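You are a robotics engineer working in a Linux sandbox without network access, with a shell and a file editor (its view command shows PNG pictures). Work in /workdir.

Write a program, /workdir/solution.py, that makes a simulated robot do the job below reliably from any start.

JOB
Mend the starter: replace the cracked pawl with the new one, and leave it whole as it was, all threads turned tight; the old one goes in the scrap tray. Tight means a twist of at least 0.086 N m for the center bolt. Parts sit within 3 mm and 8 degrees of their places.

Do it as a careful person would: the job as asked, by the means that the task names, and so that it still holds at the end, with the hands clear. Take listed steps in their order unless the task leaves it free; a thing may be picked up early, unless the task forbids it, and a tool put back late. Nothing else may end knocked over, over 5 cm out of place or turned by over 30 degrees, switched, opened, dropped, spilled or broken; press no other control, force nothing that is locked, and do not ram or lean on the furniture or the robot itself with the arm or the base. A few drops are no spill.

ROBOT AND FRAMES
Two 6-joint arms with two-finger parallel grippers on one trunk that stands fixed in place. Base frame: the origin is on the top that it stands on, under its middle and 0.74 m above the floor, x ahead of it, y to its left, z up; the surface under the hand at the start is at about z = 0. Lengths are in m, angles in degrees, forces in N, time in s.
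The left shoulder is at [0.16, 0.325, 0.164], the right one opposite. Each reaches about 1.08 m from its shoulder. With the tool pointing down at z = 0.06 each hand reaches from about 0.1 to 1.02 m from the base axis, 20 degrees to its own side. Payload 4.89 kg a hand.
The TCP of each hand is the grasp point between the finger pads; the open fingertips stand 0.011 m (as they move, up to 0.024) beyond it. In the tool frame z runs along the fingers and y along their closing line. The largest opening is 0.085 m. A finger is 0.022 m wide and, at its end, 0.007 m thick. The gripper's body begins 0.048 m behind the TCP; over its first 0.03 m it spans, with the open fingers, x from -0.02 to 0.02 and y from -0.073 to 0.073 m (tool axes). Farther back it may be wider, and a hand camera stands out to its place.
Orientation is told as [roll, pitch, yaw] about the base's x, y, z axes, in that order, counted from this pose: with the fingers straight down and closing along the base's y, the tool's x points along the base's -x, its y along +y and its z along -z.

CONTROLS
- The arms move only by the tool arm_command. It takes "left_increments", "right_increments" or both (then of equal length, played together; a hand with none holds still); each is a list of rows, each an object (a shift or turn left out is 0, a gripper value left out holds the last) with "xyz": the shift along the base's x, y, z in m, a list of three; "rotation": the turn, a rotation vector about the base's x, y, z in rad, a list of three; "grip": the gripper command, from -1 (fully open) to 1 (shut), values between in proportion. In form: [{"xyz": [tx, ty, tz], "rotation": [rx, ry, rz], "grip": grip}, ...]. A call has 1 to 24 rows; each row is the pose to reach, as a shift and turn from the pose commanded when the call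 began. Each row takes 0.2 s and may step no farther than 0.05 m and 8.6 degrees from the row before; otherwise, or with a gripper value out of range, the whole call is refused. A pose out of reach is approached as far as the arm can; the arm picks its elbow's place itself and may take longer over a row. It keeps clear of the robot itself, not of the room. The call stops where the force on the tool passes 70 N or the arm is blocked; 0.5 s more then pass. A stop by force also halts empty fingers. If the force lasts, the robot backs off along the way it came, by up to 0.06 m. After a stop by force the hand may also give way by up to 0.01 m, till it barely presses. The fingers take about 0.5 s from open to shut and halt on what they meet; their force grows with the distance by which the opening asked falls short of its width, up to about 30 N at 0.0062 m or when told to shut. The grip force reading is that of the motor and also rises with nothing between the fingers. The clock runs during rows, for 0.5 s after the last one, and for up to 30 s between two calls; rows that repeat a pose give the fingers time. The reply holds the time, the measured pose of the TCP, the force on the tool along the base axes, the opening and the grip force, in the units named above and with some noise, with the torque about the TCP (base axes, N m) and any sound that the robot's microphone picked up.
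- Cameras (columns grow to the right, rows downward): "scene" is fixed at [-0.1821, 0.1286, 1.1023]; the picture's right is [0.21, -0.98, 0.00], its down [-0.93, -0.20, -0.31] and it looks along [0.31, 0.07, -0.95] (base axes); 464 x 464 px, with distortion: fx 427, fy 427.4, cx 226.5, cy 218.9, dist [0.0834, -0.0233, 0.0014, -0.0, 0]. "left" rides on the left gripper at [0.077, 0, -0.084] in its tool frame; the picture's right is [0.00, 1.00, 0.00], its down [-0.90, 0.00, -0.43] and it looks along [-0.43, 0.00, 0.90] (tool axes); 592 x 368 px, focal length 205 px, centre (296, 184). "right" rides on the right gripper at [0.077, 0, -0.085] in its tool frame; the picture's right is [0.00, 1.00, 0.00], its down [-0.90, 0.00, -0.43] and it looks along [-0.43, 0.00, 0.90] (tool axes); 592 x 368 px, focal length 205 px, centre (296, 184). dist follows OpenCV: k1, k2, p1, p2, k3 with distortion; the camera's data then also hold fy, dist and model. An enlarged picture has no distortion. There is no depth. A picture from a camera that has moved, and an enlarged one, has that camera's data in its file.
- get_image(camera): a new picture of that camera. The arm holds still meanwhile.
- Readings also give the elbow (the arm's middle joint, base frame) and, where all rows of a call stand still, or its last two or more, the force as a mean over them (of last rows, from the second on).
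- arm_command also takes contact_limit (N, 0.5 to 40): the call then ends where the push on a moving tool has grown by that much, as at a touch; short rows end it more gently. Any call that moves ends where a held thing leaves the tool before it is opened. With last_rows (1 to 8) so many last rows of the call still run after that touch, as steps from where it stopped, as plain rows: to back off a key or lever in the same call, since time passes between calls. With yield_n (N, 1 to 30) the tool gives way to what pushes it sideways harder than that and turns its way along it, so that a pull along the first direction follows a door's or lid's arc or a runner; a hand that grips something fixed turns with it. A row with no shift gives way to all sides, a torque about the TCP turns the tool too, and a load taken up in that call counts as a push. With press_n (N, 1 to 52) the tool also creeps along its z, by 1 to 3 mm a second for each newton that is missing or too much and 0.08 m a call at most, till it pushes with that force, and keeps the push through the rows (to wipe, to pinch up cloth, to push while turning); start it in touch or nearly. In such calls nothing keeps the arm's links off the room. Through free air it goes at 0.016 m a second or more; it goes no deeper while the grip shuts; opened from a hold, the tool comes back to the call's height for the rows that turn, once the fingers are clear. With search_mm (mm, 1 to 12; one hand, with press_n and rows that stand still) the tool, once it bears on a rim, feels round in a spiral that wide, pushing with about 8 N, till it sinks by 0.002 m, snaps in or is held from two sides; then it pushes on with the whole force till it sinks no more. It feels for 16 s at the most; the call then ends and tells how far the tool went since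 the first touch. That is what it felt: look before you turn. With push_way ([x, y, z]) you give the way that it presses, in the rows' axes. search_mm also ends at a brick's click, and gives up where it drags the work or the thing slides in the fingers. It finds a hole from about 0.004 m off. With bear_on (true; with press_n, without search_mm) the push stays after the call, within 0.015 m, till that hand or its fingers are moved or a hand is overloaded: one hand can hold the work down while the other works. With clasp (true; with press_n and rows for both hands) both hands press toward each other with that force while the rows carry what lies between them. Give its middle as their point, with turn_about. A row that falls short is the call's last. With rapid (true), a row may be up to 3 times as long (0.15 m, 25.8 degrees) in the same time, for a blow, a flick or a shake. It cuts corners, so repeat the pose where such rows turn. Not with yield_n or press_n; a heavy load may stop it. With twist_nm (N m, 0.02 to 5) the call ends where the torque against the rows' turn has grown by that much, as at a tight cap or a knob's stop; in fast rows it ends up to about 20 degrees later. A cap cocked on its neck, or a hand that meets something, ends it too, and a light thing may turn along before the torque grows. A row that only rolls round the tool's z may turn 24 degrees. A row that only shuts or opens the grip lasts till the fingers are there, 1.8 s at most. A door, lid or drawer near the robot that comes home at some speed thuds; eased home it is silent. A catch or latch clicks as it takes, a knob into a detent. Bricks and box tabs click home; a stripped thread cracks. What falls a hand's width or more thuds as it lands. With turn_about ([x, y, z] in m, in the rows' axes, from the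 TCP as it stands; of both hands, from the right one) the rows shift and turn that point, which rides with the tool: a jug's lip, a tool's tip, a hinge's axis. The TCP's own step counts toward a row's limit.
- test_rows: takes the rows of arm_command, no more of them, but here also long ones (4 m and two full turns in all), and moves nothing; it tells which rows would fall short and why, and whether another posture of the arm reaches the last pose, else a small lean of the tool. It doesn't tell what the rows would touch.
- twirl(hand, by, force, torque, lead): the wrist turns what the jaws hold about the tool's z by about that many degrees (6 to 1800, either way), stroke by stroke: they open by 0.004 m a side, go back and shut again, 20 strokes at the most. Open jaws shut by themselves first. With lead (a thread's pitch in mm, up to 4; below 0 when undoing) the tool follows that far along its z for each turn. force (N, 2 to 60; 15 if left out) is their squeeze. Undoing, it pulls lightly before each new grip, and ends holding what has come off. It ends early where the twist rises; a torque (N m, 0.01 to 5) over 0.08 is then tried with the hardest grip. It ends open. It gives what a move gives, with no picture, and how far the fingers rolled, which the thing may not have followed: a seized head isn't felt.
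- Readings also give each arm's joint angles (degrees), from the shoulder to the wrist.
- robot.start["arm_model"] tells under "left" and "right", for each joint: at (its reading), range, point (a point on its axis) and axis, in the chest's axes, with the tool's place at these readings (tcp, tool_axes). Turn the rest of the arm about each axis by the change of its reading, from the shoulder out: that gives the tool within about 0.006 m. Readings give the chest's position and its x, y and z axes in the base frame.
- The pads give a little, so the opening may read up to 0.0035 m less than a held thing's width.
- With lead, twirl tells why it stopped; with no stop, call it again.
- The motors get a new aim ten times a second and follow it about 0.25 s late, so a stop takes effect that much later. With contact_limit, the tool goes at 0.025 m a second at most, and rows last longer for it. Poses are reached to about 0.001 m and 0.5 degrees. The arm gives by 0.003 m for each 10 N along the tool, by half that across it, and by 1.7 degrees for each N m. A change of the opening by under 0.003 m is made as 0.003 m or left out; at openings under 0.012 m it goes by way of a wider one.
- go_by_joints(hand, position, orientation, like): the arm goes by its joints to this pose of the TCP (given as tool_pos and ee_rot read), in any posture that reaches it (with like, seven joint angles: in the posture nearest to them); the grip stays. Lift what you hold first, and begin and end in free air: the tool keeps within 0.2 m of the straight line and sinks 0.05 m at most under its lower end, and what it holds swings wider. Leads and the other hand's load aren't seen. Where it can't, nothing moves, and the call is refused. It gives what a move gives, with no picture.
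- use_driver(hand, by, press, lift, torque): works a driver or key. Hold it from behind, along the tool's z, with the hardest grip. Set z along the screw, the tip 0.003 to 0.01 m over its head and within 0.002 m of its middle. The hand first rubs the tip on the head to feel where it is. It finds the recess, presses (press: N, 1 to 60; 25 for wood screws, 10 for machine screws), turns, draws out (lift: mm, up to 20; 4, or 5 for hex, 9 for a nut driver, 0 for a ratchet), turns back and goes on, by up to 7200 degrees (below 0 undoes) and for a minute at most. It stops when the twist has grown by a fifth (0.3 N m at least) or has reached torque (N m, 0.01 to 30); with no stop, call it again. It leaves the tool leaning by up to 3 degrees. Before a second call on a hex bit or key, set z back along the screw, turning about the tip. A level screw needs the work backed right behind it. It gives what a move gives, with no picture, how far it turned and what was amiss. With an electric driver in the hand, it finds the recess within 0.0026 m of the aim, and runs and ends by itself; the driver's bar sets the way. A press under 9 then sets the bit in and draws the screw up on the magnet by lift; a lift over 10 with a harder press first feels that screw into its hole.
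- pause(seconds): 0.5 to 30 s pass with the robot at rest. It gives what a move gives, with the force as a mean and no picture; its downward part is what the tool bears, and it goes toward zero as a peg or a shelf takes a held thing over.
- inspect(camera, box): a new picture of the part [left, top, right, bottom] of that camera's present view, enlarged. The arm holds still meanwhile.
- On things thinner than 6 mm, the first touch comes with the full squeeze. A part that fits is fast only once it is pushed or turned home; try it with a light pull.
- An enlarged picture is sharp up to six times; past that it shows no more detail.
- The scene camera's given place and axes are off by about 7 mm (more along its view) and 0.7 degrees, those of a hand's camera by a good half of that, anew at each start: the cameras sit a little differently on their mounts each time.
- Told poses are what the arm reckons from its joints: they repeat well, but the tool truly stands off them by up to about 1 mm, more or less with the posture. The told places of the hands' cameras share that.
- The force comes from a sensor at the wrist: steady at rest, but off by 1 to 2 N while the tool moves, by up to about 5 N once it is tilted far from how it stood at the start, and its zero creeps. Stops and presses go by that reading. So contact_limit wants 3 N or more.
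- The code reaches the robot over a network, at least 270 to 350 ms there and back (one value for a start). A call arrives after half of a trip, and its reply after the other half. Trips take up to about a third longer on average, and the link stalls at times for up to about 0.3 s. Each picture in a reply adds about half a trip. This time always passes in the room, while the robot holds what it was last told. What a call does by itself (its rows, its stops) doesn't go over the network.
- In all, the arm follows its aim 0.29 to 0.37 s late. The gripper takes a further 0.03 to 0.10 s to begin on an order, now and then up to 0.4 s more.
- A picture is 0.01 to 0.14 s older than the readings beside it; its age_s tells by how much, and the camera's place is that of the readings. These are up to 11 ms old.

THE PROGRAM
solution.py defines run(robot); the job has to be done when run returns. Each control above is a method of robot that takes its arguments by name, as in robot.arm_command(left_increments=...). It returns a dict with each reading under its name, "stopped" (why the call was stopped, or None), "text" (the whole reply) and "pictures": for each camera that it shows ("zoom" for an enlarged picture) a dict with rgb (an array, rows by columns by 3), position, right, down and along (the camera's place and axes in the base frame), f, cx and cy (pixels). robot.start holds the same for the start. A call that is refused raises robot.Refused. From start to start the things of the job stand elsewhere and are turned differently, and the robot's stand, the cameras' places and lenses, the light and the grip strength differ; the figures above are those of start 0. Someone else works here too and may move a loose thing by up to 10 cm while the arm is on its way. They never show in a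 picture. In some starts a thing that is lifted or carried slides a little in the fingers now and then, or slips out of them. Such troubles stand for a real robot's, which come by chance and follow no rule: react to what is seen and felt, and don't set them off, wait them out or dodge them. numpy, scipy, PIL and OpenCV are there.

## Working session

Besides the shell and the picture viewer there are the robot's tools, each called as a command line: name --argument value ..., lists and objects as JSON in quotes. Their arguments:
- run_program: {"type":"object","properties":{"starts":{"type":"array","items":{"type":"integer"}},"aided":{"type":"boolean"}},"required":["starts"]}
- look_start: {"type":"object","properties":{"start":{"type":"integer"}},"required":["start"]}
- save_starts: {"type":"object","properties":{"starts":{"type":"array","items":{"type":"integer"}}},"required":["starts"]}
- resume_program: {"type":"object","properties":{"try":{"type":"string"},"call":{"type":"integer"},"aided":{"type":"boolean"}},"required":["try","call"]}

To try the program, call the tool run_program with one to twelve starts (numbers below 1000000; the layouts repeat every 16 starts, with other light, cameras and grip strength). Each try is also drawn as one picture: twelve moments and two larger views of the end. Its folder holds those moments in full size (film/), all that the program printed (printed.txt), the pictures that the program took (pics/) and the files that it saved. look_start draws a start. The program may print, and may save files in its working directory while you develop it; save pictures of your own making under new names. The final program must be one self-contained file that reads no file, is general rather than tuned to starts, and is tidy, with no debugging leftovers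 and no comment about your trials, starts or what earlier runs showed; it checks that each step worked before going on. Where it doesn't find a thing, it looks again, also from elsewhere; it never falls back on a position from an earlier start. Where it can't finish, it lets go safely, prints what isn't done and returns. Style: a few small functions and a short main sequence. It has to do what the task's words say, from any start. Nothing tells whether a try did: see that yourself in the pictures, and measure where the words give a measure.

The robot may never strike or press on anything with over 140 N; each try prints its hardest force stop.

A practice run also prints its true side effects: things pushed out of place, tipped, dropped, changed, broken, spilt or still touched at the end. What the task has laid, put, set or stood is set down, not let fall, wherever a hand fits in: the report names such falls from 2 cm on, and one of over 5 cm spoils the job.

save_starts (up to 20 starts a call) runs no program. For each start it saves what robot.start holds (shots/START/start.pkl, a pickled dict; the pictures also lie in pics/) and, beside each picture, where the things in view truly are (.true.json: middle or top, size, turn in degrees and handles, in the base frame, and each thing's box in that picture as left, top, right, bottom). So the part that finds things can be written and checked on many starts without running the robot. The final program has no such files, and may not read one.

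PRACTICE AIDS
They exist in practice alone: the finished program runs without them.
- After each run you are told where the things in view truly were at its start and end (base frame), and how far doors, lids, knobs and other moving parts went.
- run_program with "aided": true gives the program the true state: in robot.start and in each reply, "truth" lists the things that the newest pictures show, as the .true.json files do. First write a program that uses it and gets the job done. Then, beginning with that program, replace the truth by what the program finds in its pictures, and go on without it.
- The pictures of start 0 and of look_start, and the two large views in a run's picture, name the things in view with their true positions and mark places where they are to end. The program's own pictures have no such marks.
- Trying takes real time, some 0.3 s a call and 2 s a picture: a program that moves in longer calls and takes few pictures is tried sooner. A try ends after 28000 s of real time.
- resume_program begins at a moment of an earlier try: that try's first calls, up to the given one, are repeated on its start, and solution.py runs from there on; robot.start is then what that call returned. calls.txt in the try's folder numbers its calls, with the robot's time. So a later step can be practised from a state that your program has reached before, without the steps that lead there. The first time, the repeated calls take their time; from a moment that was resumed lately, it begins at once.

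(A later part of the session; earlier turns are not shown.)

```bash
cd /workdir && cat src/c_vision.py src/d_hand.py
```

```text
# ---------------------------------------------------------------- seeing

class View:
    """A picture with its camera. `screens` lists the (shape, pose) that stand in the way."""

    def __init__(self, picture, camera=None, screens=()):
        self.rgb, self.camera, self.screens = np.float32(picture['rgb']), camera, list(screens)
        if camera is None:
            axes = np.transpose([picture[key] for key in ('right', 'down', 'along')])
            self.camera = pose(*picture['position'])
            self.camera[:3, :3] = Rotation.from_matrix(axes).as_matrix()
        self.eye, self.focus = self.camera[:3, 3], picture['f']
        lens = [(picture['f'], 0, picture['cx'] - 0.5),
                (0, picture.get('fy', picture['f']), picture['cy'] - 0.5), (0, 0, 1)]
        self.matrix = np.float32(lens @ inv(self.camera)[:3])

    def project(self, points):
        q = apply(self.matrix, points)
        return q[..., :2] / np.maximum(q[..., 2:], 1e-3)

    def scale(self, point):
        """Pixels to the metre at the point."""
        return self.focus / norm(point - self.eye)

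    def shows(self, points):
        uv = self.project(points)
        return ((uv > 2) & (uv < np.array(self.rgb.shape[1::-1]) - 3)).all(-1)

    def read(self, image, points):
        """The image's values where the points appear; 0 outside the picture."""
        uv = np.float32(self.project(points))
        flat = uv.reshape(-1, 2)
        flat = np.pad(flat, ((0, -len(flat) % 1000), (0, 0))).reshape(-1, 1000, 2)
        values = cv2.remap(image, flat, None, cv2.INTER_LINEAR)
        return values.ravel()[:uv.size // 2].reshape(uv.shape[:-1])

    def edges(self, shape, T, others=()):
        """The shape's edge points that show when it stands at T, and their normals in the picture."""
        points = apply(T, shape.points)
        keep = self.shows(points)
        for screen, place in [(shape, T), *self.screens, *others]:
            keep &= ~screen.hides(place, points, self.eye)
        points, ways = points[keep], shape.ways[keep] @ T[:3, :3].T
        along = self.project(points + ways * MM) - self.project(points)
        return points, along[:, ::-1] * (1, -1) / (norm(along, axis=1, keepdims=True) + 1e-9)

    def colours(self):
        """Maps from 0 to 1 of the colours that matter, judged against that of the bench."""
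        bench = grid((0.1, 0, 0), 0.2, 0.008)
        u, v = self.project(bench[self.shows(bench)]).astype(int).T
        wood = np.median(self.rgb[v, u][self.rgb[v, u, 0] > 1.3 * self.rgb[v, u, 2] + 40], 0)
        r, g, b = np.log((self.rgb + 8) / (wood + 8)).transpose(2, 0, 1)

        def ramp(x, a, b):
            return np.clip((x - a) / (b - a), 0, 1)

        red, rough = ramp(r - g, 0.2, 0.5), cv2.morphologyEx(g, cv2.MORPH_GRADIENT, np.ones((3, 3)))
        wood = (ramp(abs(r - g), 0.2, 0.1) * ramp(abs(g - b), 0.35, 0.2) * ramp(abs(r - b), 0.4, 0.25)
                * ramp(g, -0.9, -0.6))
        return {'red': red, 'yellow': ramp(g - b, 0.25, 0.5), 'ink': np.maximum(red, ramp(g, -0.3, -0.6)),
                'grey': ramp(b - r, 0.1, 0.3) * ramp(g, 0.1, -0.1),
                'white': ramp(b - r, 0.2, 0.45) * ramp(g, -0.15, 0.1),
                'wood': wood, 'bare': wood * ramp(rough, 0.35, 0.2)}

    def share(self, colour, places, points):
        """For each place, the share of the points about it that show the colour."""
        return self.read(self.colours[colour], places[:, None] + np.float32(points)).mean(1)


def grid(centre, half, step):
    offsets = np.arange(-half, half + step / 2, step)
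    return np.float32([(x, y, 0) for x in offsets for y in offsets] + np.array(centre))


def spot(views, shape):
    """The pose on the bench at which the pictures' colours best match the thing's looks."""
    step, turn = (0.012, 4) if shape is LEAFLET else (0.004, 360)
    places, found = grid((0.1, 0, 0), 0.42, step), []
    for T in turned([pose()], turn):
        total = 0
        for view in views:
            score = np.prod([view.share(colour, places, apply(T, points)) for colour, points in LOOKS[shape]], 0)
            size = 1 + 2 * int(0.016 / step)
            total += score + cv2.dilate(score.reshape(-1, round(len(score) ** 0.5)), np.ones((size, size))).ravel()
        found.append((total.max(), pose(*places[total.argmax()]) @ T))
    return max(found, key=lambda item: item[0])[1]


def nearest_edges(view, points, normals, reach):
    """For each point, how many pixels along its normal the picture has an edge, and how clear it is."""
    steps = np.arange(-np.ceil(reach) - 1.5, np.ceil(reach) + 2, 0.5)
    uv = np.float32(view.project(points)[:, None] + normals[:, None] * steps[:, None])
    profile = cv2.remap(cv2.GaussianBlur(view.rgb, (0, 0), 0.7), uv, None, cv2.INTER_CUBIC,
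                        borderMode=cv2.BORDER_REPLICATE)
    slope = norm(np.diff(np.sqrt(np.maximum(profile, 0) + 5), axis=1), axis=2) * 2
    left, mid, right = slope[:, :-2], slope[:, 1:-1], slope[:, 2:]
    offsets = steps[1:-2] + 0.25 + 0.25 * (left - right) / np.minimum(left - 2 * mid + right, -1e-6)
    clear = np.clip((mid - 0.1) / 0.3, 0, 1) * (mid >= np.maximum(left, right))
    pick = np.arange(len(mid)), (clear * np.sqrt(mid) * np.exp(-(offsets / reach) ** 2)).argmax(1)
    return np.clip(offsets[pick], -99, 99), clear[pick]


def fit(view, shape, T, slack, others=()):
    """Moves the shape from T until its edges lie on the picture's: (share of edges that do, pose).

    slack: how far off T may be in x, y, z, yaw, pitch and roll.
    """
    frame = upright(T)
    slack, x, start = np.array(slack, float), np.zeros(6), inv(frame) @ T
    scale = view.scale(T[:3, 3])
    for reach in np.geomspace(np.clip(1.5 * slack[0] * scale, 3, 25), 2, 10):
        points, normals = view.edges(shape, T, others)
        if len(points) < 12:
            return 0, T
        offsets, clear = nearest_edges(view, points, normals, reach)
        local, uv = apply(inv(frame @ pose(*x * slack)), points), view.project(points)
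        slopes = np.transpose([((view.project(apply(frame @ pose(*(x + d) * slack), local)) - uv)
                                * normals).sum(1) * 10 for d in np.eye(6) / 10])
        weights = clear / (1 + (2 * offsets / reach) ** 2) * 400 / reach ** 2 / len(points)
        x += np.linalg.solve(slopes.T * weights @ slopes + np.eye(6), slopes.T * weights @ offsets - x)
        T = frame @ pose(*x * slack) @ start
    return np.mean(clear * (abs(offsets) < 1 + 0.15 * MM * scale)), T


def best_fit(view, shape, poses, slack, others=()):
    return max((fit(view, shape, T, slack, others) for T in poses), key=lambda item: item[0])


def search(view, shape, rests, places, step, others=()):
    """The likeliest poses of the shape: each of the rests at the best of the places, `step` apart."""
    centre = np.median(places, 0)
    smooth = cv2.GaussianBlur(np.sqrt(view.rgb + 5), (0, 0), 1)
    dx, dy = (cv2.Sobel(smooth, -1, *order, scale=1 / 8) for order in ((1, 0), (0, 1)))
    whole, maps = np.hypot(norm(dx, axis=2), norm(dy, axis=2)) + 1e-6, []
    size = 1 + 2 * int(step * view.scale(centre) / 2)
    for c, s in circle(1, 16)[:8]:
        across = norm(c * dx + s * dy, axis=2)
        clear = np.clip((across - 0.08) / 0.25, 0, 1) * (across / whole) ** 8
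        maps.append(cv2.blur(cv2.dilate(np.float32(clear), np.ones((size, size))), (size, size)))
    found = []
    for rest in rests:
        points, normals = view.edges(shape, pose(*centre) @ rest, others)
        some = slice(None, None, 1 + len(points) // 70)
        points, bins = np.float32(points[some] - centre), np.arctan2(*normals[some].T[::-1]) * 8 / np.pi
        score = sum((view.read(maps[k], places[:, None] + points[bins.round() % 8 == k]).sum(1)
                     for k in set(np.int32(bins.round() % 8))), np.zeros(len(places)))
        found.append((score.max() / max(len(points), 12), pose(*places[score.argmax()]) @ rest))
    return [T for _, T in sorted(found, key=lambda item: -item[0])]


# ---------------------------------------------------------------- moving

CAMERA = pose(-0.077, 0, 0.0845, 90, 0, 154.5)      # in the hand's frame, as built
CARRY_Z = 0.094     # at this height of the TCP a held part passes over the starter's bare post,
CLEAR_Z = 0.115     # at this one the fingers pass over its bolt
HIGH_Z = 0.33       # and at this one over the leaflet
# Balls (x, y, z, radius) that wrap the hand, in its frame.
HAND_BALLS = np.array([(0, -0.04, 0, 0.02), (0, 0.04, 0, 0.02), (0, -0.045, 0.06, 0.035),
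                       (0, 0.045, 0.06, 0.035), (-0.077, 0, 0.095, 0.035), (0, 0, 0.15, 0.045),
                       (0, 0, 0.25, 0.05)])
WRIST_BALL = (0, 0, 0.29, 0.11)


class Hand:
    """One arm. For planning, its upright poses are (x, y, z, twist of the wrist)."""

    def __init__(self, robot, name, places):
        self.robot, self.name, self.places = robot, name, places
        self.side = 1 if name == 'left' else -1
        self.home = pose(0.27, 0.86 * self.side, HIGH_Z, 90 * self.side)
        self.lookout = pose(0.22, 0, HIGH_Z, 90 * self.side)
        self.mount, self.held_width, self.shut = CAMERA, None, False
        self.aim = np.zeros((4, 4))     # the pose last commanded, as far as it is known
        self.note(robot.start)

    def note(self, reply):
        self.reply, self.width = reply, reply[self.name + '_gripper_width']
        self.pose = pose(*reply[self.name + '_tool_pos'], *reply[self.name + '_ee_rot'][::-1])
        error = abs(self.aim - self.pose)
        if error[:3, 3].max() > 1.5 * MM or error.max() > 0.02:
            self.aim = self.pose
        if self.held_width and self.width < self.held_width - 4 * MM:
            self.held_width = None
            raise Trouble('a part slipped out of the fingers')
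        return reply['stopped']

    def rows(self, poses):
        axes = Rotation.from_matrix([T[:3, :3] for T in (self.aim, *poses)])
        turns, summed = (axes[1:] * axes[0].inv()).as_rotvec(), (axes[1:] * axes[:-1].inv()).as_rotvec().cumsum(0)
        turns = np.where(norm(summed, axis=1, keepdims=True) < 3.1, turns, summed)
        return {self.name + '_increments': [{'xyz': (T - self.aim)[:3, 3].tolist(), 'rotation': turn.tolist()}
                                            for T, turn in zip(poses, turns)]}

    def follow(self, poses, **options):
        """Goes through the poses; returns why it stopped short, if it did."""
        for i in range(0, len(poses), 22):
            reply = self.robot.arm_command(**self.rows(poses[i:i + 22]), **options)
            self.aim = goal = poses[i:i + 22][-1]
            if self.note(reply) or norm((goal - self.pose)[:3, 3]) > 0.02:
                return reply['stopped'] or 'out of reach'
            self.aim = 0.7 * self.aim + 0.3 * self.pose

    def line(self, goal, step):
        shift = (goal - self.aim)[:3, 3]
        start, end = Rotation.from_matrix([self.aim[:3, :3], goal[:3, :3]])
        turn = (end * start.inv()).as_rotvec()
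        n = int(max(norm(shift) / step, np.degrees(norm(turn)) / 7)) + 1
        poses, shares = np.repeat([goal], n, 0), np.arange(1 - n, 1)[:, None] / n
        poses[:, :3, 3] += shares * shift
        poses[:, :3, :3] = (Rotation.from_rotvec(shares * turn) * end).as_matrix()
        return poses

    def go(self, goal):
        """Moves straight to the goal through free air."""
        if self.follow(self.line(goal, 0.015 if self.held_width else 0.04)):
            raise Trouble('the arm was held up')

    def rise(self, z):
        self.go(above(self.pose, max(z - self.pose[2, 3], 0)))

    def settle(self, goal):
        """Comes down to the goal, again if need be: the joints stick in smaller moves."""
        self.go(goal)
        for _ in range(3):
            if apart(goal, self.pose) > 0.3 * MM:
                self.go(above(goal, 0.004))
                self.go(goal)

    def feel(self, goal, limit=4):
        """Moves gently to the goal or to the first touch; returns the way left."""
        self.follow(self.line(goal, 2 * MM), contact_limit=limit)
        return norm((goal - self.pose)[:3, 3])

    def jaws(self, width):
        self.held_width, self.shut = None, width == 0
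        rows = [{'grip': float(np.clip(1 - 2 * width / 0.085, -1, 1))}]
        self.note(self.robot.arm_command(**{self.name + '_increments': rows}))
        return self.width

    def heading(self, ways):
        """The direction of the arm's plane when the TCP is at these places."""
        x, y = ways[..., 0] - 0.06, ways[..., 1] - 0.42 * self.side
        return np.degrees(np.arctan2(y, x) + self.side * np.arcsin(np.minimum(0.133 / np.hypot(x, y), 1)))

    def config(self, T):
        return np.r_[T[:3, 3], wrap(yaw_of(T) - self.heading(T[:3, 3]))]

    def crowding(self, configs):
        """A cost for being near the leaflet, the robot's pole, the arm's own base or a wall shelf."""
        heading = self.heading(configs)
        arm = np.array([(-0.1, 0.127 * self.side, 0.242, 0.065), (-0.25, 0.127 * self.side, 0.33, 0.05)])
        from_base = norm(configs[..., :2] - (0.06, 0.42 * self.side), axis=-1)
        cost = (np.maximum(0.235 - from_base, 0) / 0.01) ** 2
        for balls, yaw in ((HAND_BALLS, heading + configs[..., 3]), (arm, heading)):
            c, s = np.cos(np.radians(yaw))[..., None], np.sin(np.radians(yaw))[..., None]
            bx, by, bz, radius = balls.T
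            points = configs[..., None, :3] + np.stack([c * bx - s * by, s * bx + c * by, bz + 0 * c], -1)
            x, y, z = np.moveaxis(points, -1, 0)
            pole = np.hypot(x - np.clip(x, -0.09, np.where(z < 0.15, 0.05, 0)), y) - 0.035
            wall = np.where(z + radius > 0.5, 0.35, 0.42) - abs(x)
            near = (np.maximum(radius + 0.04 - pole, 0) ** 2 + np.maximum(radius - wall, 0) ** 2) / 0.02 ** 2
            if LEAFLET in self.places:
                gap = LEAFLET.distance(self.places[LEAFLET], points) - radius
                near += (np.maximum(0.035 - gap, 0) / 0.004) ** 2
            cost += near.sum(-1)
        return cost

    def routes(self, goal):
        """Ways to the goal, best first: up, across by at most one waypoint, and down."""
        start, end, ways = self.config(self.pose), self.config(goal), []
        low = CARRY_Z if self.held_width else CLEAR_Z
        for z in (low, 0.2, HIGH_Z) if LEAFLET in self.places else (HIGH_Z,):
            a, b = (np.r_[c[:2], max(c[2], z), c[3]] for c in (start, end))
            middle = (a + b) / 2
            vias = [(x, y * self.side) for x in (0.12, 0.16, 0.2, 0.25, 0.3) for y in (-0.12, 0, 0.12, 0.35)]
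            ways += [[start, a, np.r_[via, middle[2], twist], b, end] for via in [middle[:2]] + vias
                     for twist in (a[3], middle[3], b[3], -120, 0, 120)]
        ways = np.array(ways)
        shares = np.linspace(0, 1, 9)[1:, None]
        dense = (ways[:, :-1, None] * (1 - shares) + ways[:, 1:, None] * shares).reshape(len(ways), -1, 4)
        length = norm(np.diff(dense, axis=1, prepend=ways[:, :1]) * (1, 1, 1, 0.001), axis=2)
        cost = (length * (1 + 5 * dense[..., 2] * bool(self.held_width) + self.crowding(dense))).sum(1)
        return ways[np.argsort(cost)]

    def poses(self, way, step, turn):
        """Poses along the way, at most `step` and `turn` apart."""
        fine = np.vstack([np.linspace(a, b, 60) for a, b in zip(way, way[1:])])
        fine[:, 3] += self.heading(fine)
        moves = np.diff(fine, axis=0, prepend=fine[:1])
        clock = np.cumsum(np.maximum(norm(moves[:, :3], axis=1) / step, abs(moves[:, 3]) / turn))
        legs = np.r_[0, clock[59::60]]
        ticks = np.concatenate([np.linspace(a, b, int(b - a + 1.99))[1:] for a, b in zip(legs, legs[1:])])
        return [pose(*(np.interp(t, clock, column) for column in fine.T)) for t in np.r_[ticks, legs[-1]]]

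    def route(self, goal, sweep=0):
        """A way that the robot can follow to the goal, where it can then turn by `sweep`; or None."""
        then = [goal @ pose(yaw=sweep * share) for share in (0.25, 0.5, 0.75, 1)]
        for way in self.routes(goal)[:16:4]:
            rows = self.rows(self.poses(way, 0.16, 45)[-20:] + then)
            if 'every row is in reach' in self.robot.test_rows(**rows)['text']:
                return way

    def ranked(self, goals, start, sweep=0):
        """The goals within the wrist's range: first those with room around them and near the start."""
        configs = np.reshape([self.config(T) for T in goals], (-1, 4))
        swept = configs[:, None] + np.linspace(0, sweep, 5)[:, None] * (0, 0, 0, 1)
        twist = abs(swept[..., 3]).max(1)
        cost = self.crowding(swept).mean(1) + norm((configs - self.config(start)) * (20, 20, 0, 0.01), axis=1)
        return [goals[i] for i in np.argsort(cost + np.maximum(twist - 130, 0) / 15)
                if twist[i] < (162 if tilt_of(goals[i]) < 35 else 90)]

    def travel(self, goal):
        """Goes round what is in the way to the goal, and lightly down the last stretch."""
        way = self.route(goal)
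        if way is None:
            raise Trouble('there is no way for the arm')
        if tilt_of(self.pose) > 0.8:
            self.rise(0.06)
            self.go(upright(self.pose))
        if self.follow(self.poses(way[:-1], 0.025 if self.held_width else 0.045, 7.5)):
            raise Trouble('the arm was held up')
        self.go(above(goal, max(CARRY_Z - goal[2, 3], 0)))
        if goal[2, 3] < CARRY_Z and self.follow(self.line(goal, 5 * MM), contact_limit=6):
            raise Trouble('something is in the way')

    def park(self):
        """Draws back from the wall, rises and swings out to the side."""
        if apart(self.pose, self.home) > 0.01:
            if LEAFLET not in self.places:
                self.go(pose(min(self.pose[0, 3], 0.3), *self.pose[1:3, 3], yaw_of(self.pose)))
            self.travel(self.home)

    def look(self, point, half):
        """A picture from the hand's camera that shows at least `half` around the point."""
        self.note(self.robot.pause(seconds=0.5))
        x, y, z = apply(inv(self.pose @ self.mount), point)
        h = np.clip(204.7 * half / z, 31, 184)
        w = h * 592 / 368
        u, v = np.clip(296 + 204.7 * x / z, w, 592 - w), np.clip(184 + 204.7 * y / z, h, 368 - h)
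        reply = self.robot.inspect(camera=self.name, box=[float(k) for k in (u - w, v - h, u + w, v + h)])
        return View(reply['pictures']['zoom'], self.pose @ self.mount, [(fingers_shape(self.width), self.pose)])

    def calibrate(self):
        """Measures how the camera sits on its mount from a picture of the fingers."""
        for width in (0.07, 0.06, 0.08):
            fingers = fingers_shape(self.jaws(width))
            view = self.look(self.pose[:3, 3], 0.038)
            view.screens, rests = [], [pose(z=z * MM, yaw=yaw_of(self.pose)) for z in range(-12, 13)]
            found = search(view, fingers, rests, grid(self.pose[:3, 3], 0.011, 0.7 * MM), 0.7 * MM)
            score, T = best_fit(view, fingers, found[:3], (MM, MM, MM, 0.4, 0.4, 0.4))
            if score > 0.85:
                self.mount = inv(T) @ view.camera
                return
        raise Trouble('the camera does not show the fingers')
```

```bash
cd /workdir && sed -n 1,420p src/e_job.py
```

```text
# ---------------------------------------------------------------- finding things

FLAT = (1.5 * MM, 1.5 * MM, 0.2 * MM, 4, 0.3, 0.3)      # how far a first guess may be off
LEANING = (3 * MM, 3 * MM, 5 * MM, 8, 10, 10)


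class Bench:
    """Where the things are, and which hand works among them; the other one is parked."""

    def __init__(self, robot):
        self.robot, self.places, self.views, self.held = robot, {}, [], None
        self.hand, self.idle = (Hand(robot, name, self.places) for name in ('left', 'right'))
        self.mishaps = []               # where the hand was each time that something went wrong

    def use(self, hand):
        if hand is self.idle:
            self.hand.park()
            self.hand, self.idle = self.idle, self.hand
        if hand.mount is CAMERA:
            hand.travel(hand.lookout)
            hand.calibrate()

    def either_hand(self):
        for hand in (self.hand, self.idle):
            self.use(hand)
            yield hand

    def survey(self, things):
        """Looks over the whole bench and notes roughly where these things are."""
        for hand in sorted((self.hand, self.idle), key=lambda hand: -hand.side * hand.pose[1, 3]):
            hand.park()
        self.views = [View(self.robot.inspect(camera='scene', box=[0, 0, 464, 464])['pictures']['zoom'])]
        across = spot(self.views, STARTER)[1, 3] * self.hand.side < 0
        self.use(self.hand if across else self.idle)
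        self.hand.jaws(0)
        for turn in (0, 90, 180):
            self.hand.travel(self.hand.lookout @ pose(yaw=turn * self.hand.side))
            self.views.append(self.hand.look(self.hand.pose[:3, 3] * (1, 1, 0), 1))
        for thing in things:
            self.note(thing, spot(self.views, thing) @ pose(yaw=yaw_of(self.places.get(thing, pose()))))

    def load(self, thing):
        """The parts that lie on a thing."""
        T, radius = self.places.get(thing), {STARTER: 0.075, TRAY: 0.06, PLATE: 0.012}.get(thing, 0)
        return [part for part, P in self.others(thing)
                if T is not None and part.grips and apart(P, T) < radius and P[2, 3] > T[2, 3] + 0.007]

    def note(self, thing, T):
        for part in self.load(thing):
            self.places[part] = T @ inv(self.places[thing]) @ self.places[part]
        self.places[thing] = T

    def others(self, thing):
        return [item for item in self.places.items() if item[0] is not thing]

    def accept(self, thing, view, poses, *slacks):
        """Notes the pose that fits the picture, if one does; a later slack has to give a clearly better fit."""
        fits = [best_fit(view, thing, poses, slack, self.others(thing)) for slack in slacks]
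        score, T = fits[np.argmax([score - 0.1 * i for i, (score, _) in enumerate(fits)])]
        if score > 0.75:
            self.note(thing, T)
        return score > 0.75

    def see(self, thing, view=None):
        """Measures where exactly a thing is that should be in view; tells whether it is there."""
        T = self.places[thing]
        view = view or self.hand.look(T[:3, 3], max(thing.radius + 0.012, 0.035))
        turns = {PLATE: [0], WASHER: [0], BOLT: range(-30, 30, 5)}.get(thing, range(-10, 11, 2))
        rests = [pose(yaw=turn) @ pose(*-T[:3, 3]) @ T for turn in turns]
        found = search(view, thing, rests, grid(T[:3, 3], 0.006, MM), MM, self.others(thing))
        return self.accept(thing, view, [T] + found[:2], (MM, MM, 0.2 * MM, 2, 0.3, 0.3))

    def seek(self, thing, centre, half):
        """Looks for a thing within `half` of the centre; tells whether it is there."""
        view = self.hand.look(centre[:3, 3] * (1, 1, 0), thing.radius + half)
        places = grid(centre[:3, 3] * (1, 1, 0), half, 1.5 * MM)
        rests = thing.rests or [pose(yaw=yaw_of(self.places[thing]) + turn) for turn in range(-60, 60, 2)]
        if not thing.grips:
            return self.accept(thing, view, search(view, thing, rests, places, 1.5 * MM)[:6], FLAT)
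        for base, level in ((TRAY, 0.004), (STARTER, 0.026)):
            places[base.distance(self.places[base], places + (0, 0, 0.002)) < 0, 2] = level
        for other, place in self.others(thing):
            if thing is not PLATE and other not in ON_PLATE:
                places = places[other.distance(place, places + (0, 0, 0.007)) > 0.002]
        found = search(view, thing, rests, places, 1.5 * MM)[:12] if len(places) else []
        found.append(self.places[PLATE] @ ON_PLATE[thing] if thing in ON_PLATE else self.places[thing])
        return self.accept(thing, view, found, FLAT, LEANING)

    def reachable(self, goals, start, widths=(0.085,), part=None, sweep=0):
        """Those poses, the easiest first, that the working hand can get to without meeting a thing."""
        shapes = [fingers_shape(width) for width in widths]
        points = np.vstack([points for fingers in shapes for points in (fingers.points[::3], fingers.corners)])
        balls = np.vstack([np.c_[points, np.full(len(points), MM)], HAND_BALLS[2:], WRIST_BALL])
        free = (T for T in self.hand.ranked(goals, start, sweep)
                if all((other.distance(place, apply(T, balls[:, :3])) > balls[:, 3]).all()
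                       for other, place in self.others(part)))
        return (T for T in itertools.islice(free, 8) if self.hand.route(T, sweep) is not None)

    def stand_over(self, place, away_from=()):
        """Brings a hand to where it looks down on the place, from another side than before."""
        stations = [pose(*place[:2, 3]) @ T for T in turned([pose(0.035, 0, 0.125)], 30)]
        stations = [T for T in stations if all(apart(T, former) > 0.04 for former in away_from)] or stations
        for hand in self.either_hand():
            for station in self.reachable(stations, hand.pose):
                hand.jaws(0.085)
                hand.travel(station)
                return station

    def locate(self, thing):
        """Finds a thing: from one side, more widely from others, then round about, then after a survey."""
        base = STARTER if thing in self.load(STARTER) else thing
        for _ in range(2):
            stations, ring = [], [] if base in LOOKS else circle(0.17, 6)
            for shift, half in [((0, 0), 0.05), ((0, 0), 0.11), ((0, 0), 0.11)] + [(xy, 0.1) for xy in ring]:
                centre = pose(*shift) @ self.places[base]
                station = self.stand_over(centre, stations)
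                if station is None:
                    continue
                stations.append(station)
                if base is not thing and (self.see(base) or self.seek(base, centre, half)) and self.see(thing):
                    return self.places[thing]
                if self.seek(thing, pose(*shift) @ self.places[thing], half):
                    return self.places[thing]
            self.survey([base] if base in LOOKS else [])
        raise Trouble(f'the {thing.name} is not to be found')

    def free_spots(self, part):
        """Places with bare bench to set the part down, turned anew: near it, towards the bench's middle."""
        spots, T = grid((0.1, 0, 0), 0.3, 0.015), self.places[part]
        patch = at(np.vstack([circle(radius) for radius in range(6, 46, 6)]), 0)
        free = np.max([view.share('bare', spots, patch) for view in self.views], 0) > 0.96
        for other, place in self.others(part):
            if other not in self.load(part):
                free &= other.distance(place, spots) > 0.06
        spots = sorted(spots[free], key=lambda spot: norm(spot - (0.18, 0, 0)) + 0.8 * norm(spot - T[:3, 3]))
        return [pose(*spot, yaw_of(T) + turn) for spot in spots[:60:2] for turn in range(45, 316, 30)]


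# ---------------------------------------------------------------- handling parts

HOVER = 0.022       # how far above a grip the hand stops to take a close look
PLAY = 0.012        # how much wider than a part the jaws open
TIP = 58            # a part that lies on its side falls onto its face when set down at this slant


def plan(bench, part, spots, tip=0, anyhow=False):
    """The hand's poses for taking the part and for setting it on one of the spots, or None."""
    T, foot = bench.places[part], part.foot(bench.places[part])
    proper, askew = ([foot @ grip for grip in grips] for grips in (part.grips, turned(part.grips[:1], 15)))
    if tilt_of(T) > 32:
        proper = [S for S in proper if abs(S[:3, 1] @ T[:3, 0]) > 0.9 and (not tip or S[:3, 0] @ T[:3, 2] < 0.5)]
    widths = [part.width + PLAY, part.width]
    for hand in bench.either_hand():
        near = hand.pose @ pose(yaw=50 * len(bench.mishaps))
        for start in itertools.chain(bench.reachable(proper, near, widths, part),
                                     bench.reachable(askew * anyhow, near, widths + [0.025, 0.01], part)):
            grip = inv(foot) @ start @ pose(pitch=tip)
            if tip:
                corners = apply(grip @ inv(start) @ T, part.corners)
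                lowest = corners[corners[:, 2] < corners[:, 2].min() + 0.0025]
                grip = pose(*-lowest[:, :2].mean(0), 0.003 - lowest[:, 2].min()) @ grip
            for end in bench.reachable([spot @ grip for spot in spots], start, widths, part):
                return start, end


def line_up_stack(hand, goal):
    """Pinches plate, washer and bolt from one stand and crosswise, which brings them onto one axis."""
    for turn in (np.copysign(90, -hand.config(goal)[3]), 0):
        hand.go(above(goal @ pose(yaw=turn), HOVER))
        for part, height in ((PLATE, 0), (WASHER, 0.0097), (BOLT, 0.019)):
            if hand.feel(above(goal @ pose(yaw=turn), height)) > 0.003 or abs(hand.jaws(0) - part.width) > 0.003:
                raise Trouble(f'the {part.name} is not in the stack')
            hand.jaws(part.width + PLAY)
        hand.jaws(PLATE.width + PLAY)


def pick(bench, part, start):
    """Takes the part with the hand at about `start`; not if it lies otherwise when seen from close by."""
    hand, believed = bench.hand, bench.places[part]
    hand.jaws(part.width + PLAY)
    hand.travel(above(start, HOVER))
    if not (tilt_of(believed) < 32 and bench.see(part) or bench.seek(part, believed, 0.009)):
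        raise Trouble(f'the {part.name} is not where it was')
    T, grip = bench.places[part], inv(part.foot(believed)) @ start
    if believed[:3, 2] @ T[:3, 2] < 0.9 or part is not WASHER and believed[:3, 0] @ T[:3, 0] < 0.9:
        return False
    goal, askew = part.foot(T) @ grip, not any(np.allclose(grip, proper, atol=0.01) for proper in part.grips)
    if part is PLATE and T[2, 3] < 0.003 and len(bench.load(part)) == 2:
        line_up_stack(hand, goal)
    hand.go(above(goal, 0.014))
    if hand.feel(goal) > 0.003 or not (0.008 if askew else part.width - 0.003) < hand.jaws(0) < part.width + 0.003:
        raise Trouble(f'the {part.name} is not in the jaws')
    hand.held_width, bench.held = hand.width, (part, inv(goal) @ T)
    if part is BOLT and apart(T, bench.places[WASHER]) < 0.04:
        goal = pose(*T[:2, 2] * 0.025, 0.001) @ goal
        hand.feel(goal)
    hand.feel(above(goal, HOVER), limit=12)
    return True


def aim(bench, base, seat):
    """Looks at the base and the held part; returns the hand's pose that brings the part to the seat."""
    hand, (part, held) = bench.hand, bench.held
    bench.note(part, hand.pose @ held)
    if not bench.see(base):
        raise Trouble(f'the {base.name} is not where it was')
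    bench.note(part, hand.pose @ held)
    if bench.see(part):
        bench.held = part, inv(hand.pose) @ bench.places[part]
    return upright(bench.places[base]) @ seat @ inv(part.foot(bench.places[part])) @ upright(hand.pose)


def put(bench, end):
    """Sets the held part down with the hand at `end`; on the starter or tray it takes aim first."""
    hand, (part, held) = bench.hand, bench.held
    base = next((base for base in (STARTER, TRAY) if apart(end, bench.places[base]) < 0.05), None)
    seat = base and inv(upright(bench.places[base])) @ part.foot(end @ held)
    hand.travel(above(end, HOVER))
    for offset in np.vstack([(0, 0), (0, 0), circle(0.8 * MM, 4)]):
        goal = (aim(bench, base, seat) if base else end) @ pose(*offset)
        if base is STARTER:
            hand.settle(above(goal, 0.018))
        if hand.feel(above(goal, -0.002)) < (0.004 if base is STARTER else 0.007):
            return release(bench)
        hand.go(above(goal, HOVER))
    raise Trouble(f'the {part.name} does not go down')


def release(bench):
    """Opens the jaws and draws them up."""
    hand = bench.hand
    if bench.held:
        bench.note(bench.held[0], hand.pose @ bench.held[1])
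    bench.held = None
    hand.jaws(hand.width + PLAY)
    hand.go(above(hand.pose, HOVER if tilt_of(hand.pose) < 10 else 0.07))


def let_go(bench):
    """After a mishap: sets down whatever is still in the jaws, and gets the hand clear."""
    hand = bench.hand
    bench.mishaps.append(hand.pose)
    hand.note(bench.robot.pause(seconds=1))
    if hand.held_width:
        part, held = bench.held
        bench.note(part, hand.pose @ held)
        grip = inv(part.foot(bench.places[part])) @ upright(hand.pose)
        for end in bench.reachable([spot @ grip for spot in bench.free_spots(part)], hand.pose, [hand.width], part):
            hand.travel(above(end, 0.005))
            break
    if hand.shut and hand.width > 0.005:
        hand.feel(above(hand.pose, 0.02 - hand.pose[2, 3]))
    release(bench)
    hand.rise(CLEAR_Z)


def bring(bench, part, base, seats, is_there):
    """Brings the part to a seat on the base; by way of the bench if it must be set right or handed over."""
    bench.locate(part)
    for _ in range(8):
        if is_there(bench.places[part]):
            return
        T, way = bench.places[part], None
        spots = [bench.places[base] @ seat for seat in seats] if base else bench.free_spots(part)
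        if base in (TRAY, None) or tilt_of(T) < 3 and part not in bench.load(STARTER):
            way = plan(bench, part, spots)
        elif tilt_of(T) > 32:
            way = plan(bench, part, spots if part is BOLT else bench.free_spots(part), TIP)
        way = way or plan(bench, part, bench.free_spots(part), anyhow=True)
        if not way:
            raise Trouble(f'no hand can take the {part.name}')
        if pick(bench, part, way[0]):
            put(bench, way[1])
            if tilt_of(way[1]) > 10 or not bench.see(part):
                bench.locate(part)
    raise Trouble(f'the {part.name} does not get to its place')


# ---------------------------------------------------------------- the bolt

TIGHT = 0.12        # N m, with a margin


def touch_bolt(bench, sweep):
    """Sets the shut jaws on the bolt, free to turn by `sweep`; returns how far its head stands proud."""
    starts = [upright(bench.places[STARTER]) @ T for T in turned([pose(z=CLEAR_Z)], 15)]
    for hand in bench.either_hand():
        for start in bench.reachable(starts, hand.pose, sweep=sweep):
            hand.jaws(0.06)
            hand.travel(start)
            if not bench.see(STARTER):
                bench.locate(STARTER)
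                raise Trouble('the starter is not where it was')
            hand.jaws(0)
            flush = pose(*bench.places[STARTER][:2, 3], BOLT_TOP + finger_reach(0), yaw_of(start))
            hand.go(above(flush, 0.011))
            hand.feel(above(flush, -0.004))
            return (hand.pose - flush)[2, 3]
    raise Trouble('the bolt is out of reach')


def press_turn(hand, degrees):
    """Turns the touched bolt by bearing on its head, which also pins the starter down.

    The fingertips slip before the thread is strained. Returns how far the wrist turned till the twist was tight.
    """
    start, press = hand.aim, {'press_n': 30, 'bear_on': True}
    hand.follow([hand.aim] * 14, **press)
    hand.follow([hand.aim @ pose(yaw=yaw) for yaw in np.linspace(0, degrees, 22)], twist_nm=TIGHT, **press)
    free = wrap(yaw_of(hand.pose) - yaw_of(start))
    if abs(degrees - free) > 10:
        hand.follow([hand.aim @ pose(yaw=yaw) for yaw in np.linspace(0, degrees - free, 22)], **press)
    hand.go(above(start @ pose(yaw=degrees), 0.025))
    return abs(free)


def twirl(hand, turns):
    """Takes the touched bolt by its flats and twirls it in, or out; returns what the robot felt."""
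    top = hand.aim
    hand.go(above(top, 0.004))
    hand.jaws(0.024)
    hand.feel(above(top, -0.006))
    felt = hand.note(hand.robot.twirl(hand=hand.name, by=360 * turns, lead=np.sign(turns), force=20))
    if felt and hand.width < 0.016:
        hand.feel(above(hand.pose, -0.006))
    hand.jaws(0.03)
    hand.go(pose(*top[:2, 3], CLEAR_Z, yaw_of(hand.pose)))
    return felt or ''


# ---------------------------------------------------------------- the job

def sits(part, T, seat, slack=0.002):
    return tilt_of(T) < 5 and norm((part.foot(T) - seat)[:3, 3]) < slack


def missing_from_plate(bench):
    """Looks at the plate; returns which of the washer and the bolt are not on it."""
    plate, before, missing = bench.places[PLATE], dict(bench.places), []
    loose = 0.006 * sits(PLATE, plate, bench.places[STARTER] @ PLATE_SEAT)
    bench.places.update({WASHER: plate @ ON_PLATE[WASHER], BOLT: above(plate @ ON_PLATE[BOLT], loose)})
    view = bench.hand.look(bench.places[WASHER][:3, 3], 0.035)
    for part in (BOLT, WASHER):
        if not bench.see(part, view) or apart(bench.places[part], plate) > 0.0045:
            lost = pose(*[bench.places[STARTER], *bench.mishaps][-1][:2, 3], -1)
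            bench.places[part] = before[part] if apart(before[part], plate) > 0.012 else lost
            missing.insert(0, part)
    return missing


def size_up(bench):
    """find the starter, the new pawl and the tray"""
    bench.places.clear()
    bench.survey(list(LOOKS))
    starter = bench.locate(STARTER)
    bench.places[PLATE] = starter @ PLATE_SEAT
    bench.places.update({part: starter @ PLATE_SEAT @ T for part, T in ON_PLATE.items()})
    view = bench.hand.look(starter[:3, 3], 0.06)
    seats = turned([PAWL_SEAT], 60)
    toes = np.array([apply(starter @ seat, np.array([0.017, 0.001, 0.012])) for seat in seats])
    whitest = seats[view.read(cv2.blur(view.rgb[..., 2], (7, 7)), toes).argmax()]
    bench.seat = pose(yaw=180) @ whitest
    for pawl, seat in ((GOOD_PAWL, whitest), (OLD_PAWL, bench.seat)):
        bench.places[pawl] = starter @ seat @ pawl.rests[0]


def slacken_bolt(bench):
    """slacken the center bolt"""
    bench.flush = touch_bolt(bench, 60)
    press_turn(bench.hand, 60)


def undo_bolt(bench):
    """unscrew the center bolt"""
    for _ in range(5):
        touch_bolt(bench, 180)
        if 'come off' in twirl(bench.hand, -3.3):
            return bench.places.update({BOLT: above(bench.places[PLATE] @ ON_PLATE[BOLT], 0.006)})
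    raise Trouble('the bolt does not come out')


def lift_plate(bench):
    """set the friction plate aside with its washer and bolt"""
    bring(bench, PLATE, None, [], lambda T: T[2, 3] < 0.003 and tilt_of(T) < 3)
    missing = missing_from_plate(bench)
    for part in missing:
        bench.locate(part)
    if len(missing) == 2:
        bring(bench, BOLT, None, [], lambda T: apart(T, bench.places[WASHER]) > 0.04)
    for part in missing:
        seat = pose(z=0.012 if part is WASHER else 0.003)
        bring(bench, part, PLATE, turned([seat], 15), lambda T: part in bench.load(PLATE) and tilt_of(T) < 10)


def scrap_old_pawl(bench):
    """put the cracked pawl in the scrap tray"""
    bench.locate(TRAY)
    seats = [pose(x, y, 0.004) @ T for x in (-0.025, 0, 0.025) for y in (-0.018, 0, 0.018) for T in turned([pose()], 30)]
    bring(bench, OLD_PAWL, TRAY, seats, lambda T: OLD_PAWL in bench.load(TRAY) and T[2, 3] < 0.02)


def fit_new_pawl(bench):
    """set the new pawl on its pin"""
    bring(bench, NEW_PAWL, STARTER, [bench.seat], lambda T: sits(NEW_PAWL, T, bench.places[STARTER] @ bench.seat))


def refit_plate(bench):
    """put the friction plate, washer and bolt back"""
    bring(bench, PLATE, STARTER, turned([PLATE_SEAT], 30), lambda T: sits(PLATE, T, bench.places[STARTER] @ PLATE_SEAT))
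    if missing_from_plate(bench):
        lift_plate(bench)
        raise Trouble('the stack came apart')


def tighten_bolt(bench):
    """tighten the center bolt"""
    for _ in range(10):
        proud = touch_bolt(bench, -180) - bench.flush
        if proud > 0.9 * MM:
            twirl(bench.hand, min(proud / MM - 0.4, 3))
```

```bash
cd /workdir && sed -n 420,447p src/e_job.py; cat src/dbg.py; cat e10.py; cat off.py; cat dev.py; cat ed.py; cat st.py; cat lg.sh; cat sv.py
```

```text
            twirl(bench.hand, min(proud / MM - 0.4, 3))
        elif press_turn(bench.hand, -150) < 30:
            return
    raise Trouble('the bolt does not get tight')


STEPS = [size_up, slacken_bolt, undo_bolt, lift_plate, scrap_old_pawl, fit_new_pawl, refit_plate, tighten_bolt]


def attempt(bench, step, tries=4):
    """Does a step, again after a mishap; tells whether it is done."""
    for _ in range(tries):
        try:
            step(bench)
            return True
        except (Trouble, bench.robot.Refused) as trouble:
            print(f'While trying to {step.__doc__}: {trouble}.')
            with contextlib.suppress(Trouble, bench.robot.Refused):
                let_go(bench)
    return False


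def run(robot):
    bench = Bench(robot)
    left = list(itertools.dropwhile(lambda step: attempt(bench, step), STEPS))
    with contextlib.suppress(Trouble, robot.Refused):
        bench.hand.park()
    print('Not done: ' + '; '.join(step.__doc__ for step in left) + '.' if left else 'The starter is mended.')


# ================= development only
import json as _json, time as _time, pickle as _pickle, traceback as _tb, sys as _sys
def six(T):
    e=Rotation.from_matrix(T[:3,:3]).as_euler('xyz',degrees=True); return np.round(np.r_[T[:3,3]*1000,e[::-1]],1).tolist()
_LOG=open('log.txt','w')
def log(*a):
    print('[%d %.0f]'%(SPY.n,SPY.last['clock']),*a,file=_LOG,flush=True)
class Spy:
    def __init__(s,robot):
        s.robot=robot; s.start=robot.start; s.Refused=robot.Refused; s.n=0; s.log={}; s.last=dict(robot.start); s.truth={}; s.take(robot.start)
    def take(s,r):
        for t in r.get('truth',[]) or []: s.truth[t['name']]=t
    def __getattr__(s,name):
        f=getattr(s.robot,name)
        def g(**k):
            r=f(**k); s.take(r)
            s.n+=1
            if name!='test_rows': s.last.update({a:b for a,b in r.items() if a.startswith(('left_','right_','clock'))})
            if name!='test_rows' and r.get('stopped'): log('   stop:',str(r['stopped'])[:130])
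            for l in r.get('text','').split('\n'):
                if 'sound' in l[:12] or 'heard' in l: log('   SOUND',l[:100]); print('SOUND',s.last['clock'],l[:80])
            return r
        return g
_NAMES={STARTER:'recoil starter',TRAY:'scrap tray',PLATE:'friction plate',OLD_PAWL:'cracked pawl',NEW_PAWL:'new pawl',GOOD_PAWL:'starter pawl',BOLT:'center bolt',WASHER:'spacer washer'}
def tru(*names):
    return ' '.join('%s %s y%g t%g;'%(n.split()[-1],np.round(np.array(t['centre'])*1000).astype(int).tolist(),t['yaw'],t['tilt']) for n in names for t in [SPY.truth.get(n)] if t and 'centre' in t)
def _wrap(owner,name,show):
    f=owner[name] if isinstance(owner,dict) else getattr(owner,name)
    def g(*a,**k):
        t=_time.process_time(); r=f(*a,**k); m=show(r,*a,**k)
        if m is not None: log(name,m,'(%.0fs)'%(_time.process_time()-t) if _time.process_time()-t>3 else '')
        return r
    g.__name__=name
    if isinstance(owner,dict): owner[name]=g
    else: setattr(owner,name,g)
_NV=[0]
def _fitlog(r,view,shape,poses,slack,others=()):
    _NV[0]+=1
    _pickle.dump(dict(rgb=cv2.imencode('.png',view.rgb.astype('uint8'))[1],camera=view.camera,matrix=view.matrix,focus=view.focus,shape=shape.name,T=r[1],T0=poses[0],score=r[0],
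        screens=[(abs(s.corners[8,1]) if 0 else getattr(s,'w',None),T) for s,T in view.screens],others=[(s.name,T) for s,T in others],truth=dict(SPY.truth)),open('v%03d.pkl'%_NV[0],'wb'))
    return 'v%d %s %.2f %s | %s'%(_NV[0],shape.name,r[0],six(r[1]),tru(_NAMES.get(shape,'')))
_fs=fingers_shape
def fingers_shape(w):
    s=_fs(w); s.w=w; return s
_wrap(globals(),'best_fit',_fitlog)
_wrap(Hand,'feel',lambda r,h,*a,**k:'left %.1f at %s F %s'%(r*1000,six(h.pose),h.reply[h.name+'_force']))
_wrap(Hand,'jaws',lambda r,h,w:'%.1f gf %s'%(r*1000,h.reply[h.name+'_grip_force']) if w==0 and r>0.002 else None)
_wrap(Hand,'travel',lambda r,h,T:'%s %s tw %.0f crowd %.1f'%(h.name,six(h.pose)[:4],h.config(h.pose)[3],h.crowding(h.config(h.pose))))
_wrap(Hand,'route',lambda r,h,T,*a:'NONE %s %s'%(h.name,six(T)[:4]) if r is None else None)
_wrap(globals(),'touch_bolt',lambda r,*a:'%.1f | %s'%(r*1000,tru('center bolt','spacer washer','friction plate','recoil starter')))
_wrap(globals(),'press_turn',lambda r,*a:'%.0f'%(r,))
_wrap(globals(),'plan',lambda r,b,part,spots,*a,**k:'%s %s %s %s'%(part.name,a,k,r and (six(r[0]),six(r[1]))))
_at=attempt
def attempt(bench,step,tries=4):
    import io
    with contextlib.redirect_stdout(io.StringIO()) as f: r=_at(bench,step,tries)
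    t=f.getvalue()
    if t: print(step.__name__+':','|'.join(l.split(': ')[-1][:34] for l in t.strip().split('\n')))
    return r
_Ti=Trouble.__init__
def _ti(s,*a):
    _Ti(s,*a); log('TROUBLE',*a,tru('center bolt','spacer washer','friction plate','new pawl','cracked pawl'))
Trouble.__init__=_ti
def _step(f):
    def g(bench):
        log('=====',f.__name__)
        _pickle.dump(dict(places={s.name:T for s,T in bench.places.items()},hand=bench.hand.name,mounts={h.name:(None if h.mount is CAMERA else h.mount) for h in(bench.hand,bench.idle)},
            seat=getattr(bench,'seat',None),flush=getattr(bench,'flush',0),n=SPY.n,views=[(v.rgb.astype('uint8'),v.camera,v.matrix,v.focus) for v in bench.views]),open('state_%s.pkl'%f.__name__,'wb'))
        return f(bench)
    g.__name__=f.__name__; g.__doc__=f.__doc__
    return g
STEPS[:]=map(_step,STEPS)
def restore(robot,path):
    d=_pickle.load(open(path,'rb')); robot.start=robot.pause(seconds=0.5); b=Bench(robot); S={s.name:s for s in globals().values() if isinstance(s,Shape)}
    b.places.update({S[n]:T for n,T in d['places'].items()}); b.seat=d['seat']; b.flush=d.get('flush',0)
    if b.hand.name!=d['hand']: b.hand,b.idle=b.idle,b.hand
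    for h in (b.hand,b.idle):
        if d['mounts'][h.name] is not None: h.mount=d['mounts'][h.name]
    for rgb,cam,m,f in d['views']:
        v=View.__new__(View); v.rgb=np.float32(rgb); v.camera=cam; v.eye=cam[:3,3]; v.matrix=m; v.focus=f; v.screens=[]; b.views.append(v)
    return b
_run=run
def run(robot):
    global SPY
    SPY=Spy(robot)
    try: globals().get('exp',_run)(SPY)
    except Exception: log(_tb.format_exc()); print('CRASH',_tb.format_exc()[-200:])
    print('end',SPY.last['clock'],'cpu %.0f'%_time.process_time())
import random
DROP=[None]
_travel=Hand.travel
class Dropped(Exception): pass
def _t(h,goal):
    if DROP[0] is not None and h.held_width and abs(h.held_width-0.03)<0.002:
        f,DROP[0]=DROP[0],None
        way=h.route(goal); ps=h.poses(way[:-1],0.025,7.5); S=h.places[STARTER]
        i=min(range(len(ps)),key=lambda i:abs(apart(ps[i],S)-f)+(ps[i][2,3]<0.09))
        h.follow(ps[:i+1]); print('drop %.0f'%(1000*apart(h.pose,S)),end=' ')
        h.jaws(0.036); h.robot.pause(seconds=1); h.jaws(0)
        raise Dropped()
    return _travel(h,goal)
Hand.travel=_t
def snap(bench,centre,tag):
    st=[]; out=[]
    for i in range(3):
        s=bench.stand_over(centre,st)
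        if s is None: continue
        st.append(s)
        for half in (0.065,0.2):
            v=bench.hand.look(centre[:3,3]*(1,1,0),half)
            out.append(dict(rgb=cv2.imencode('.png',v.rgb.astype('uint8'))[1],camera=v.camera,matrix=v.matrix,focus=v.focus,screens=[(s.w,T) for s,T in v.screens],half=half))
    _pickle.dump(dict(views=out,places={s.name:T for s,T in bench.places.items()},truth=dict(SPY.truth),centre=centre),open('snap_%s.pkl'%tag,'wb'))
def exp(robot):
    random.seed(int(robot.start['pictures']['scene']['rgb'].sum()))
    bench=Bench(robot); attempt(bench,STEPS[0])
    touch_bolt(bench,-60); a=press_turn(bench.hand,-40)
    touch_bolt(bench,180); b=press_turn(bench.hand,110)
    touch_bolt(bench,-180); c=press_turn(bench.hand,-150)
    touch_bolt(bench,-180); d=press_turn(bench.hand,-150)
    print('tight %.0f undo %.0f loose %.0f tight %.0f'%(a,b,c,d))
    touch_bolt(bench,180); press_turn(bench.hand,150)
    for s in STEPS[1:3]: attempt(bench,s)
    DROP[0]=random.uniform(0.0,0.11)
    try: attempt(bench,STEPS[3])
    except Dropped: pass
    let_go(bench); bench.hand.look(bench.hand.pose[:3,3],1)
    _step(lambda b:0)(bench)
    print(tru('friction plate','spacer washer','center bolt'))
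    c=np.mean([SPY.truth[n]['centre'] for n in ('spacer washer','center bolt')],0)
    snap(bench,pose(*c[:2]),'0')
from dev import *
exec(open('/workdir/src/e_job.py').read())
NAMES={STARTER:'recoil starter',TRAY:'scrap tray',PLATE:'friction plate',OLD_PAWL:'cracked pawl',NEW_PAWL:'new pawl',GOOD_PAWL:'starter pawl',BOLT:'center bolt',WASHER:'spacer washer'}
class FH:
    def __init__(s,v): s.v=v
    def look(s,*a): return s.v
def fake(run,n):
    v,d=lv(run,n); b=Bench.__new__(Bench); b.places=dict(d['others']); b.places[SHAPES[d['shape']]]=d['T']; b.hand=FH(v); b.mishaps=[]
    return b,v,d
def tru(d,s):
    t=d['truth'].get(NAMES[s]); return t and (np.round(np.array(t['centre'])*1000).tolist(),t['yaw'],t['tilt'])
_bf=best_fit; LAST=[]
def best_fit(*a):
    r=_bf(*a); LAST.append(round(float(r[0]),2)); return r
def snap(k,run='030',tag='0'):
    d=pickle.load(open(f'/workdir/runs/{run}_start{k}/snap_{tag}.pkl','rb')); vs=[]
    for e in d['views']:
        v=View.__new__(View); v.rgb=np.float32(cv2.imdecode(e['rgb'],1)); v.camera=e['camera']; v.eye=v.camera[:3,3]; v.matrix=e['matrix']; v.focus=e['focus']
        v.screens=[(fingers_shape(w),T) for w,T in e['screens']]; v.half=e['half']; vs.append(v)
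    d['places']={SHAPES[n]:T for n,T in d['places'].items()}
    return vs,d
def crop(im,v,p,z,h=0.028,size=200):
    u,w=(v.project(np.array(p))+.5)*z; r=h*v.scale(np.array(p))*z
    M=np.float32([[size/2/r,0,size/2-u*size/2/r],[0,size/2/r,size/2-w*size/2/r]]); return cv2.warpAffine(im,M,(size,size),flags=cv2.INTER_CUBIC)
KS=[33,48,50,51,52,53,55,56,57,59,61,62]
import json,glob,pickle,time
exec(''.join(open('/workdir/src/'+f).read() for f in ['a_geo.py','b_shapes.py','c_vision.py']))
np.set_printoptions(precision=4,suppress=True,linewidth=160)
def load(f):
    f=f.replace('.png','').replace('.json','')
    c=json.load(open(f+'.json')); c['rgb']=cv2.imread(f+'.png')[:,:,::-1].copy()
    if 'dist' in c:
        K=np.array([[c['f'],0,c['cx']-.5],[0,c['fy'],c['cy']-.5],[0,0,1]]); c['rgb']=cv2.undistort(c['rgb'],K,np.array(c['dist']))
    return c
def things(i):
    th={}
    for f in glob.glob(f'/workdir/shots/{i}/pics/*.true.json'):
        for t in json.load(open(f))['things']: th[t['name']]=t
    return th
def six(T):
    e=Rotation.from_matrix(T[:3,:3]).as_euler('xyz',degrees=True); return np.round(np.r_[T[:3,3]*1000,e[::-1]],2)
def draw(view,items,z=2,others=()):
    im=cv2.resize(view.rgb[:,:,::-1].astype('uint8'),None,fx=z,fy=z,interpolation=cv2.INTER_CUBIC)
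    for sh,T in items:
        p,n=view.edges(sh,T,[o for o in list(items)+list(others) if o[1] is not T])
        if not len(p): continue
        o,c=nearest_edges(view,p,n,2)
        for (u,v),oo,cc in zip(view.project(p),o,c): cv2.circle(im,(int((u+.5)*z),int((v+.5)*z)),1,(0,255,0) if cc>.5 and abs(oo)<1.3 else (255,0,255),-1)
    return im
def mont(ims,cols,out='/workdir/m.png'):
    h=max(i.shape[0] for i in ims); w=max(i.shape[1] for i in ims); m=np.zeros(((len(ims)+cols-1)//cols*h,cols*w,3),np.uint8)
    for k,i in enumerate(ims): m[k//cols*h:k//cols*h+i.shape[0],k%cols*w:k%cols*w+i.shape[1]]=i
    cv2.imwrite(out,m)
exec(open('/workdir/src/d_hand.py').read())
def runviews(run):
    log=json.load(open(f'/workdir/{run}/views.json')); by={v['sum']:v for v in log.values()}; out=[]
    for f in sorted(glob.glob(f'/workdir/{run}/pics/*png')):
        p=load(f); q=by.get(int(p['rgb'].sum()))
        if q: out.append((f.split('/')[-1][:3],p,pose(*q['pos'],*q['rot'][::-1]),q['w']))
    return out
SHAPES={s.name:s for s in list(globals().values()) if isinstance(s,Shape)}
def lv(run,n):
    d=pickle.load(open(f'/workdir/runs/{run}/v{n:03d}.pkl','rb')); v=View.__new__(View)
    v.rgb=np.float32(cv2.imdecode(d['rgb'],1)); v.camera=d['camera']; v.eye=v.camera[:3,3]; v.matrix=d['matrix']; v.focus=d['focus']
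    v.screens=[(fingers_shape(w),T) for w,T in d['screens']]; d['others']=[(SHAPES[n],T) for n,T in d['others'] if n in SHAPES]
    return v,d
def showv(run,ns,cols=3,z=1,edges=True):
    ims=[]
    for n in ns:
        v,d=lv(run,n); im=draw(v,[(SHAPES[d['shape']],d['T'])] if edges and d['shape'] in SHAPES else [],z,d['others'])
        cv2.putText(im,'v%d %s %.2f'%(n,d['shape'],d['score']),(4,14),0,0.5,(0,255,0),1); ims.append(im)
    mont(ims,cols)
def edit(p,pairs):
    s=open(p).read()
    for a,b in pairs:
        assert s.count(a)==1,(a,s.count(a)); s=s.replace(a,b)
    open(p,'w').write(s)
def swap(p,a,b,new):
    s=open(p).read(); i=s.index(a); j=s.index(b,i+1); open(p,'w').write(s[:i]+new+s[j:])
import pickle,sys,glob,base64,zlib
# usage: st.py run step -> prints call number; writes state.py (embedded state)
f=f'/workdir/runs/{sys.argv[1]}/state_{sys.argv[2]}.pkl'
d=pickle.load(open(f,'rb')); print('call',d['n'])
open('/workdir/state.py','w').write("\nimport base64 as _b\nopen('in.pkl','wb').write(_b.b64decode(%r))\n"%base64.b64encode(open(f,'rb').read()))
# usage: lg.sh run from_time to_time
awk -v a=$2 -v b=${3:-99999} '{t=$2+0} t>=a && t<=b' /workdir/runs/$1/log.txt | grep -v -e 'force on the tool changed' | sed 's/best_fit //; s/friction //; s/, / /g; s/ *$//' | cut -c1-${4:-170}
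from dev import *
import sys
a=sys.argv[1:]; e='-n' not in a; a=[x for x in a if x!='-n']
showv(a[0],[int(x) for x in a[3:]],int(a[1]),float(a[2]),e)
```

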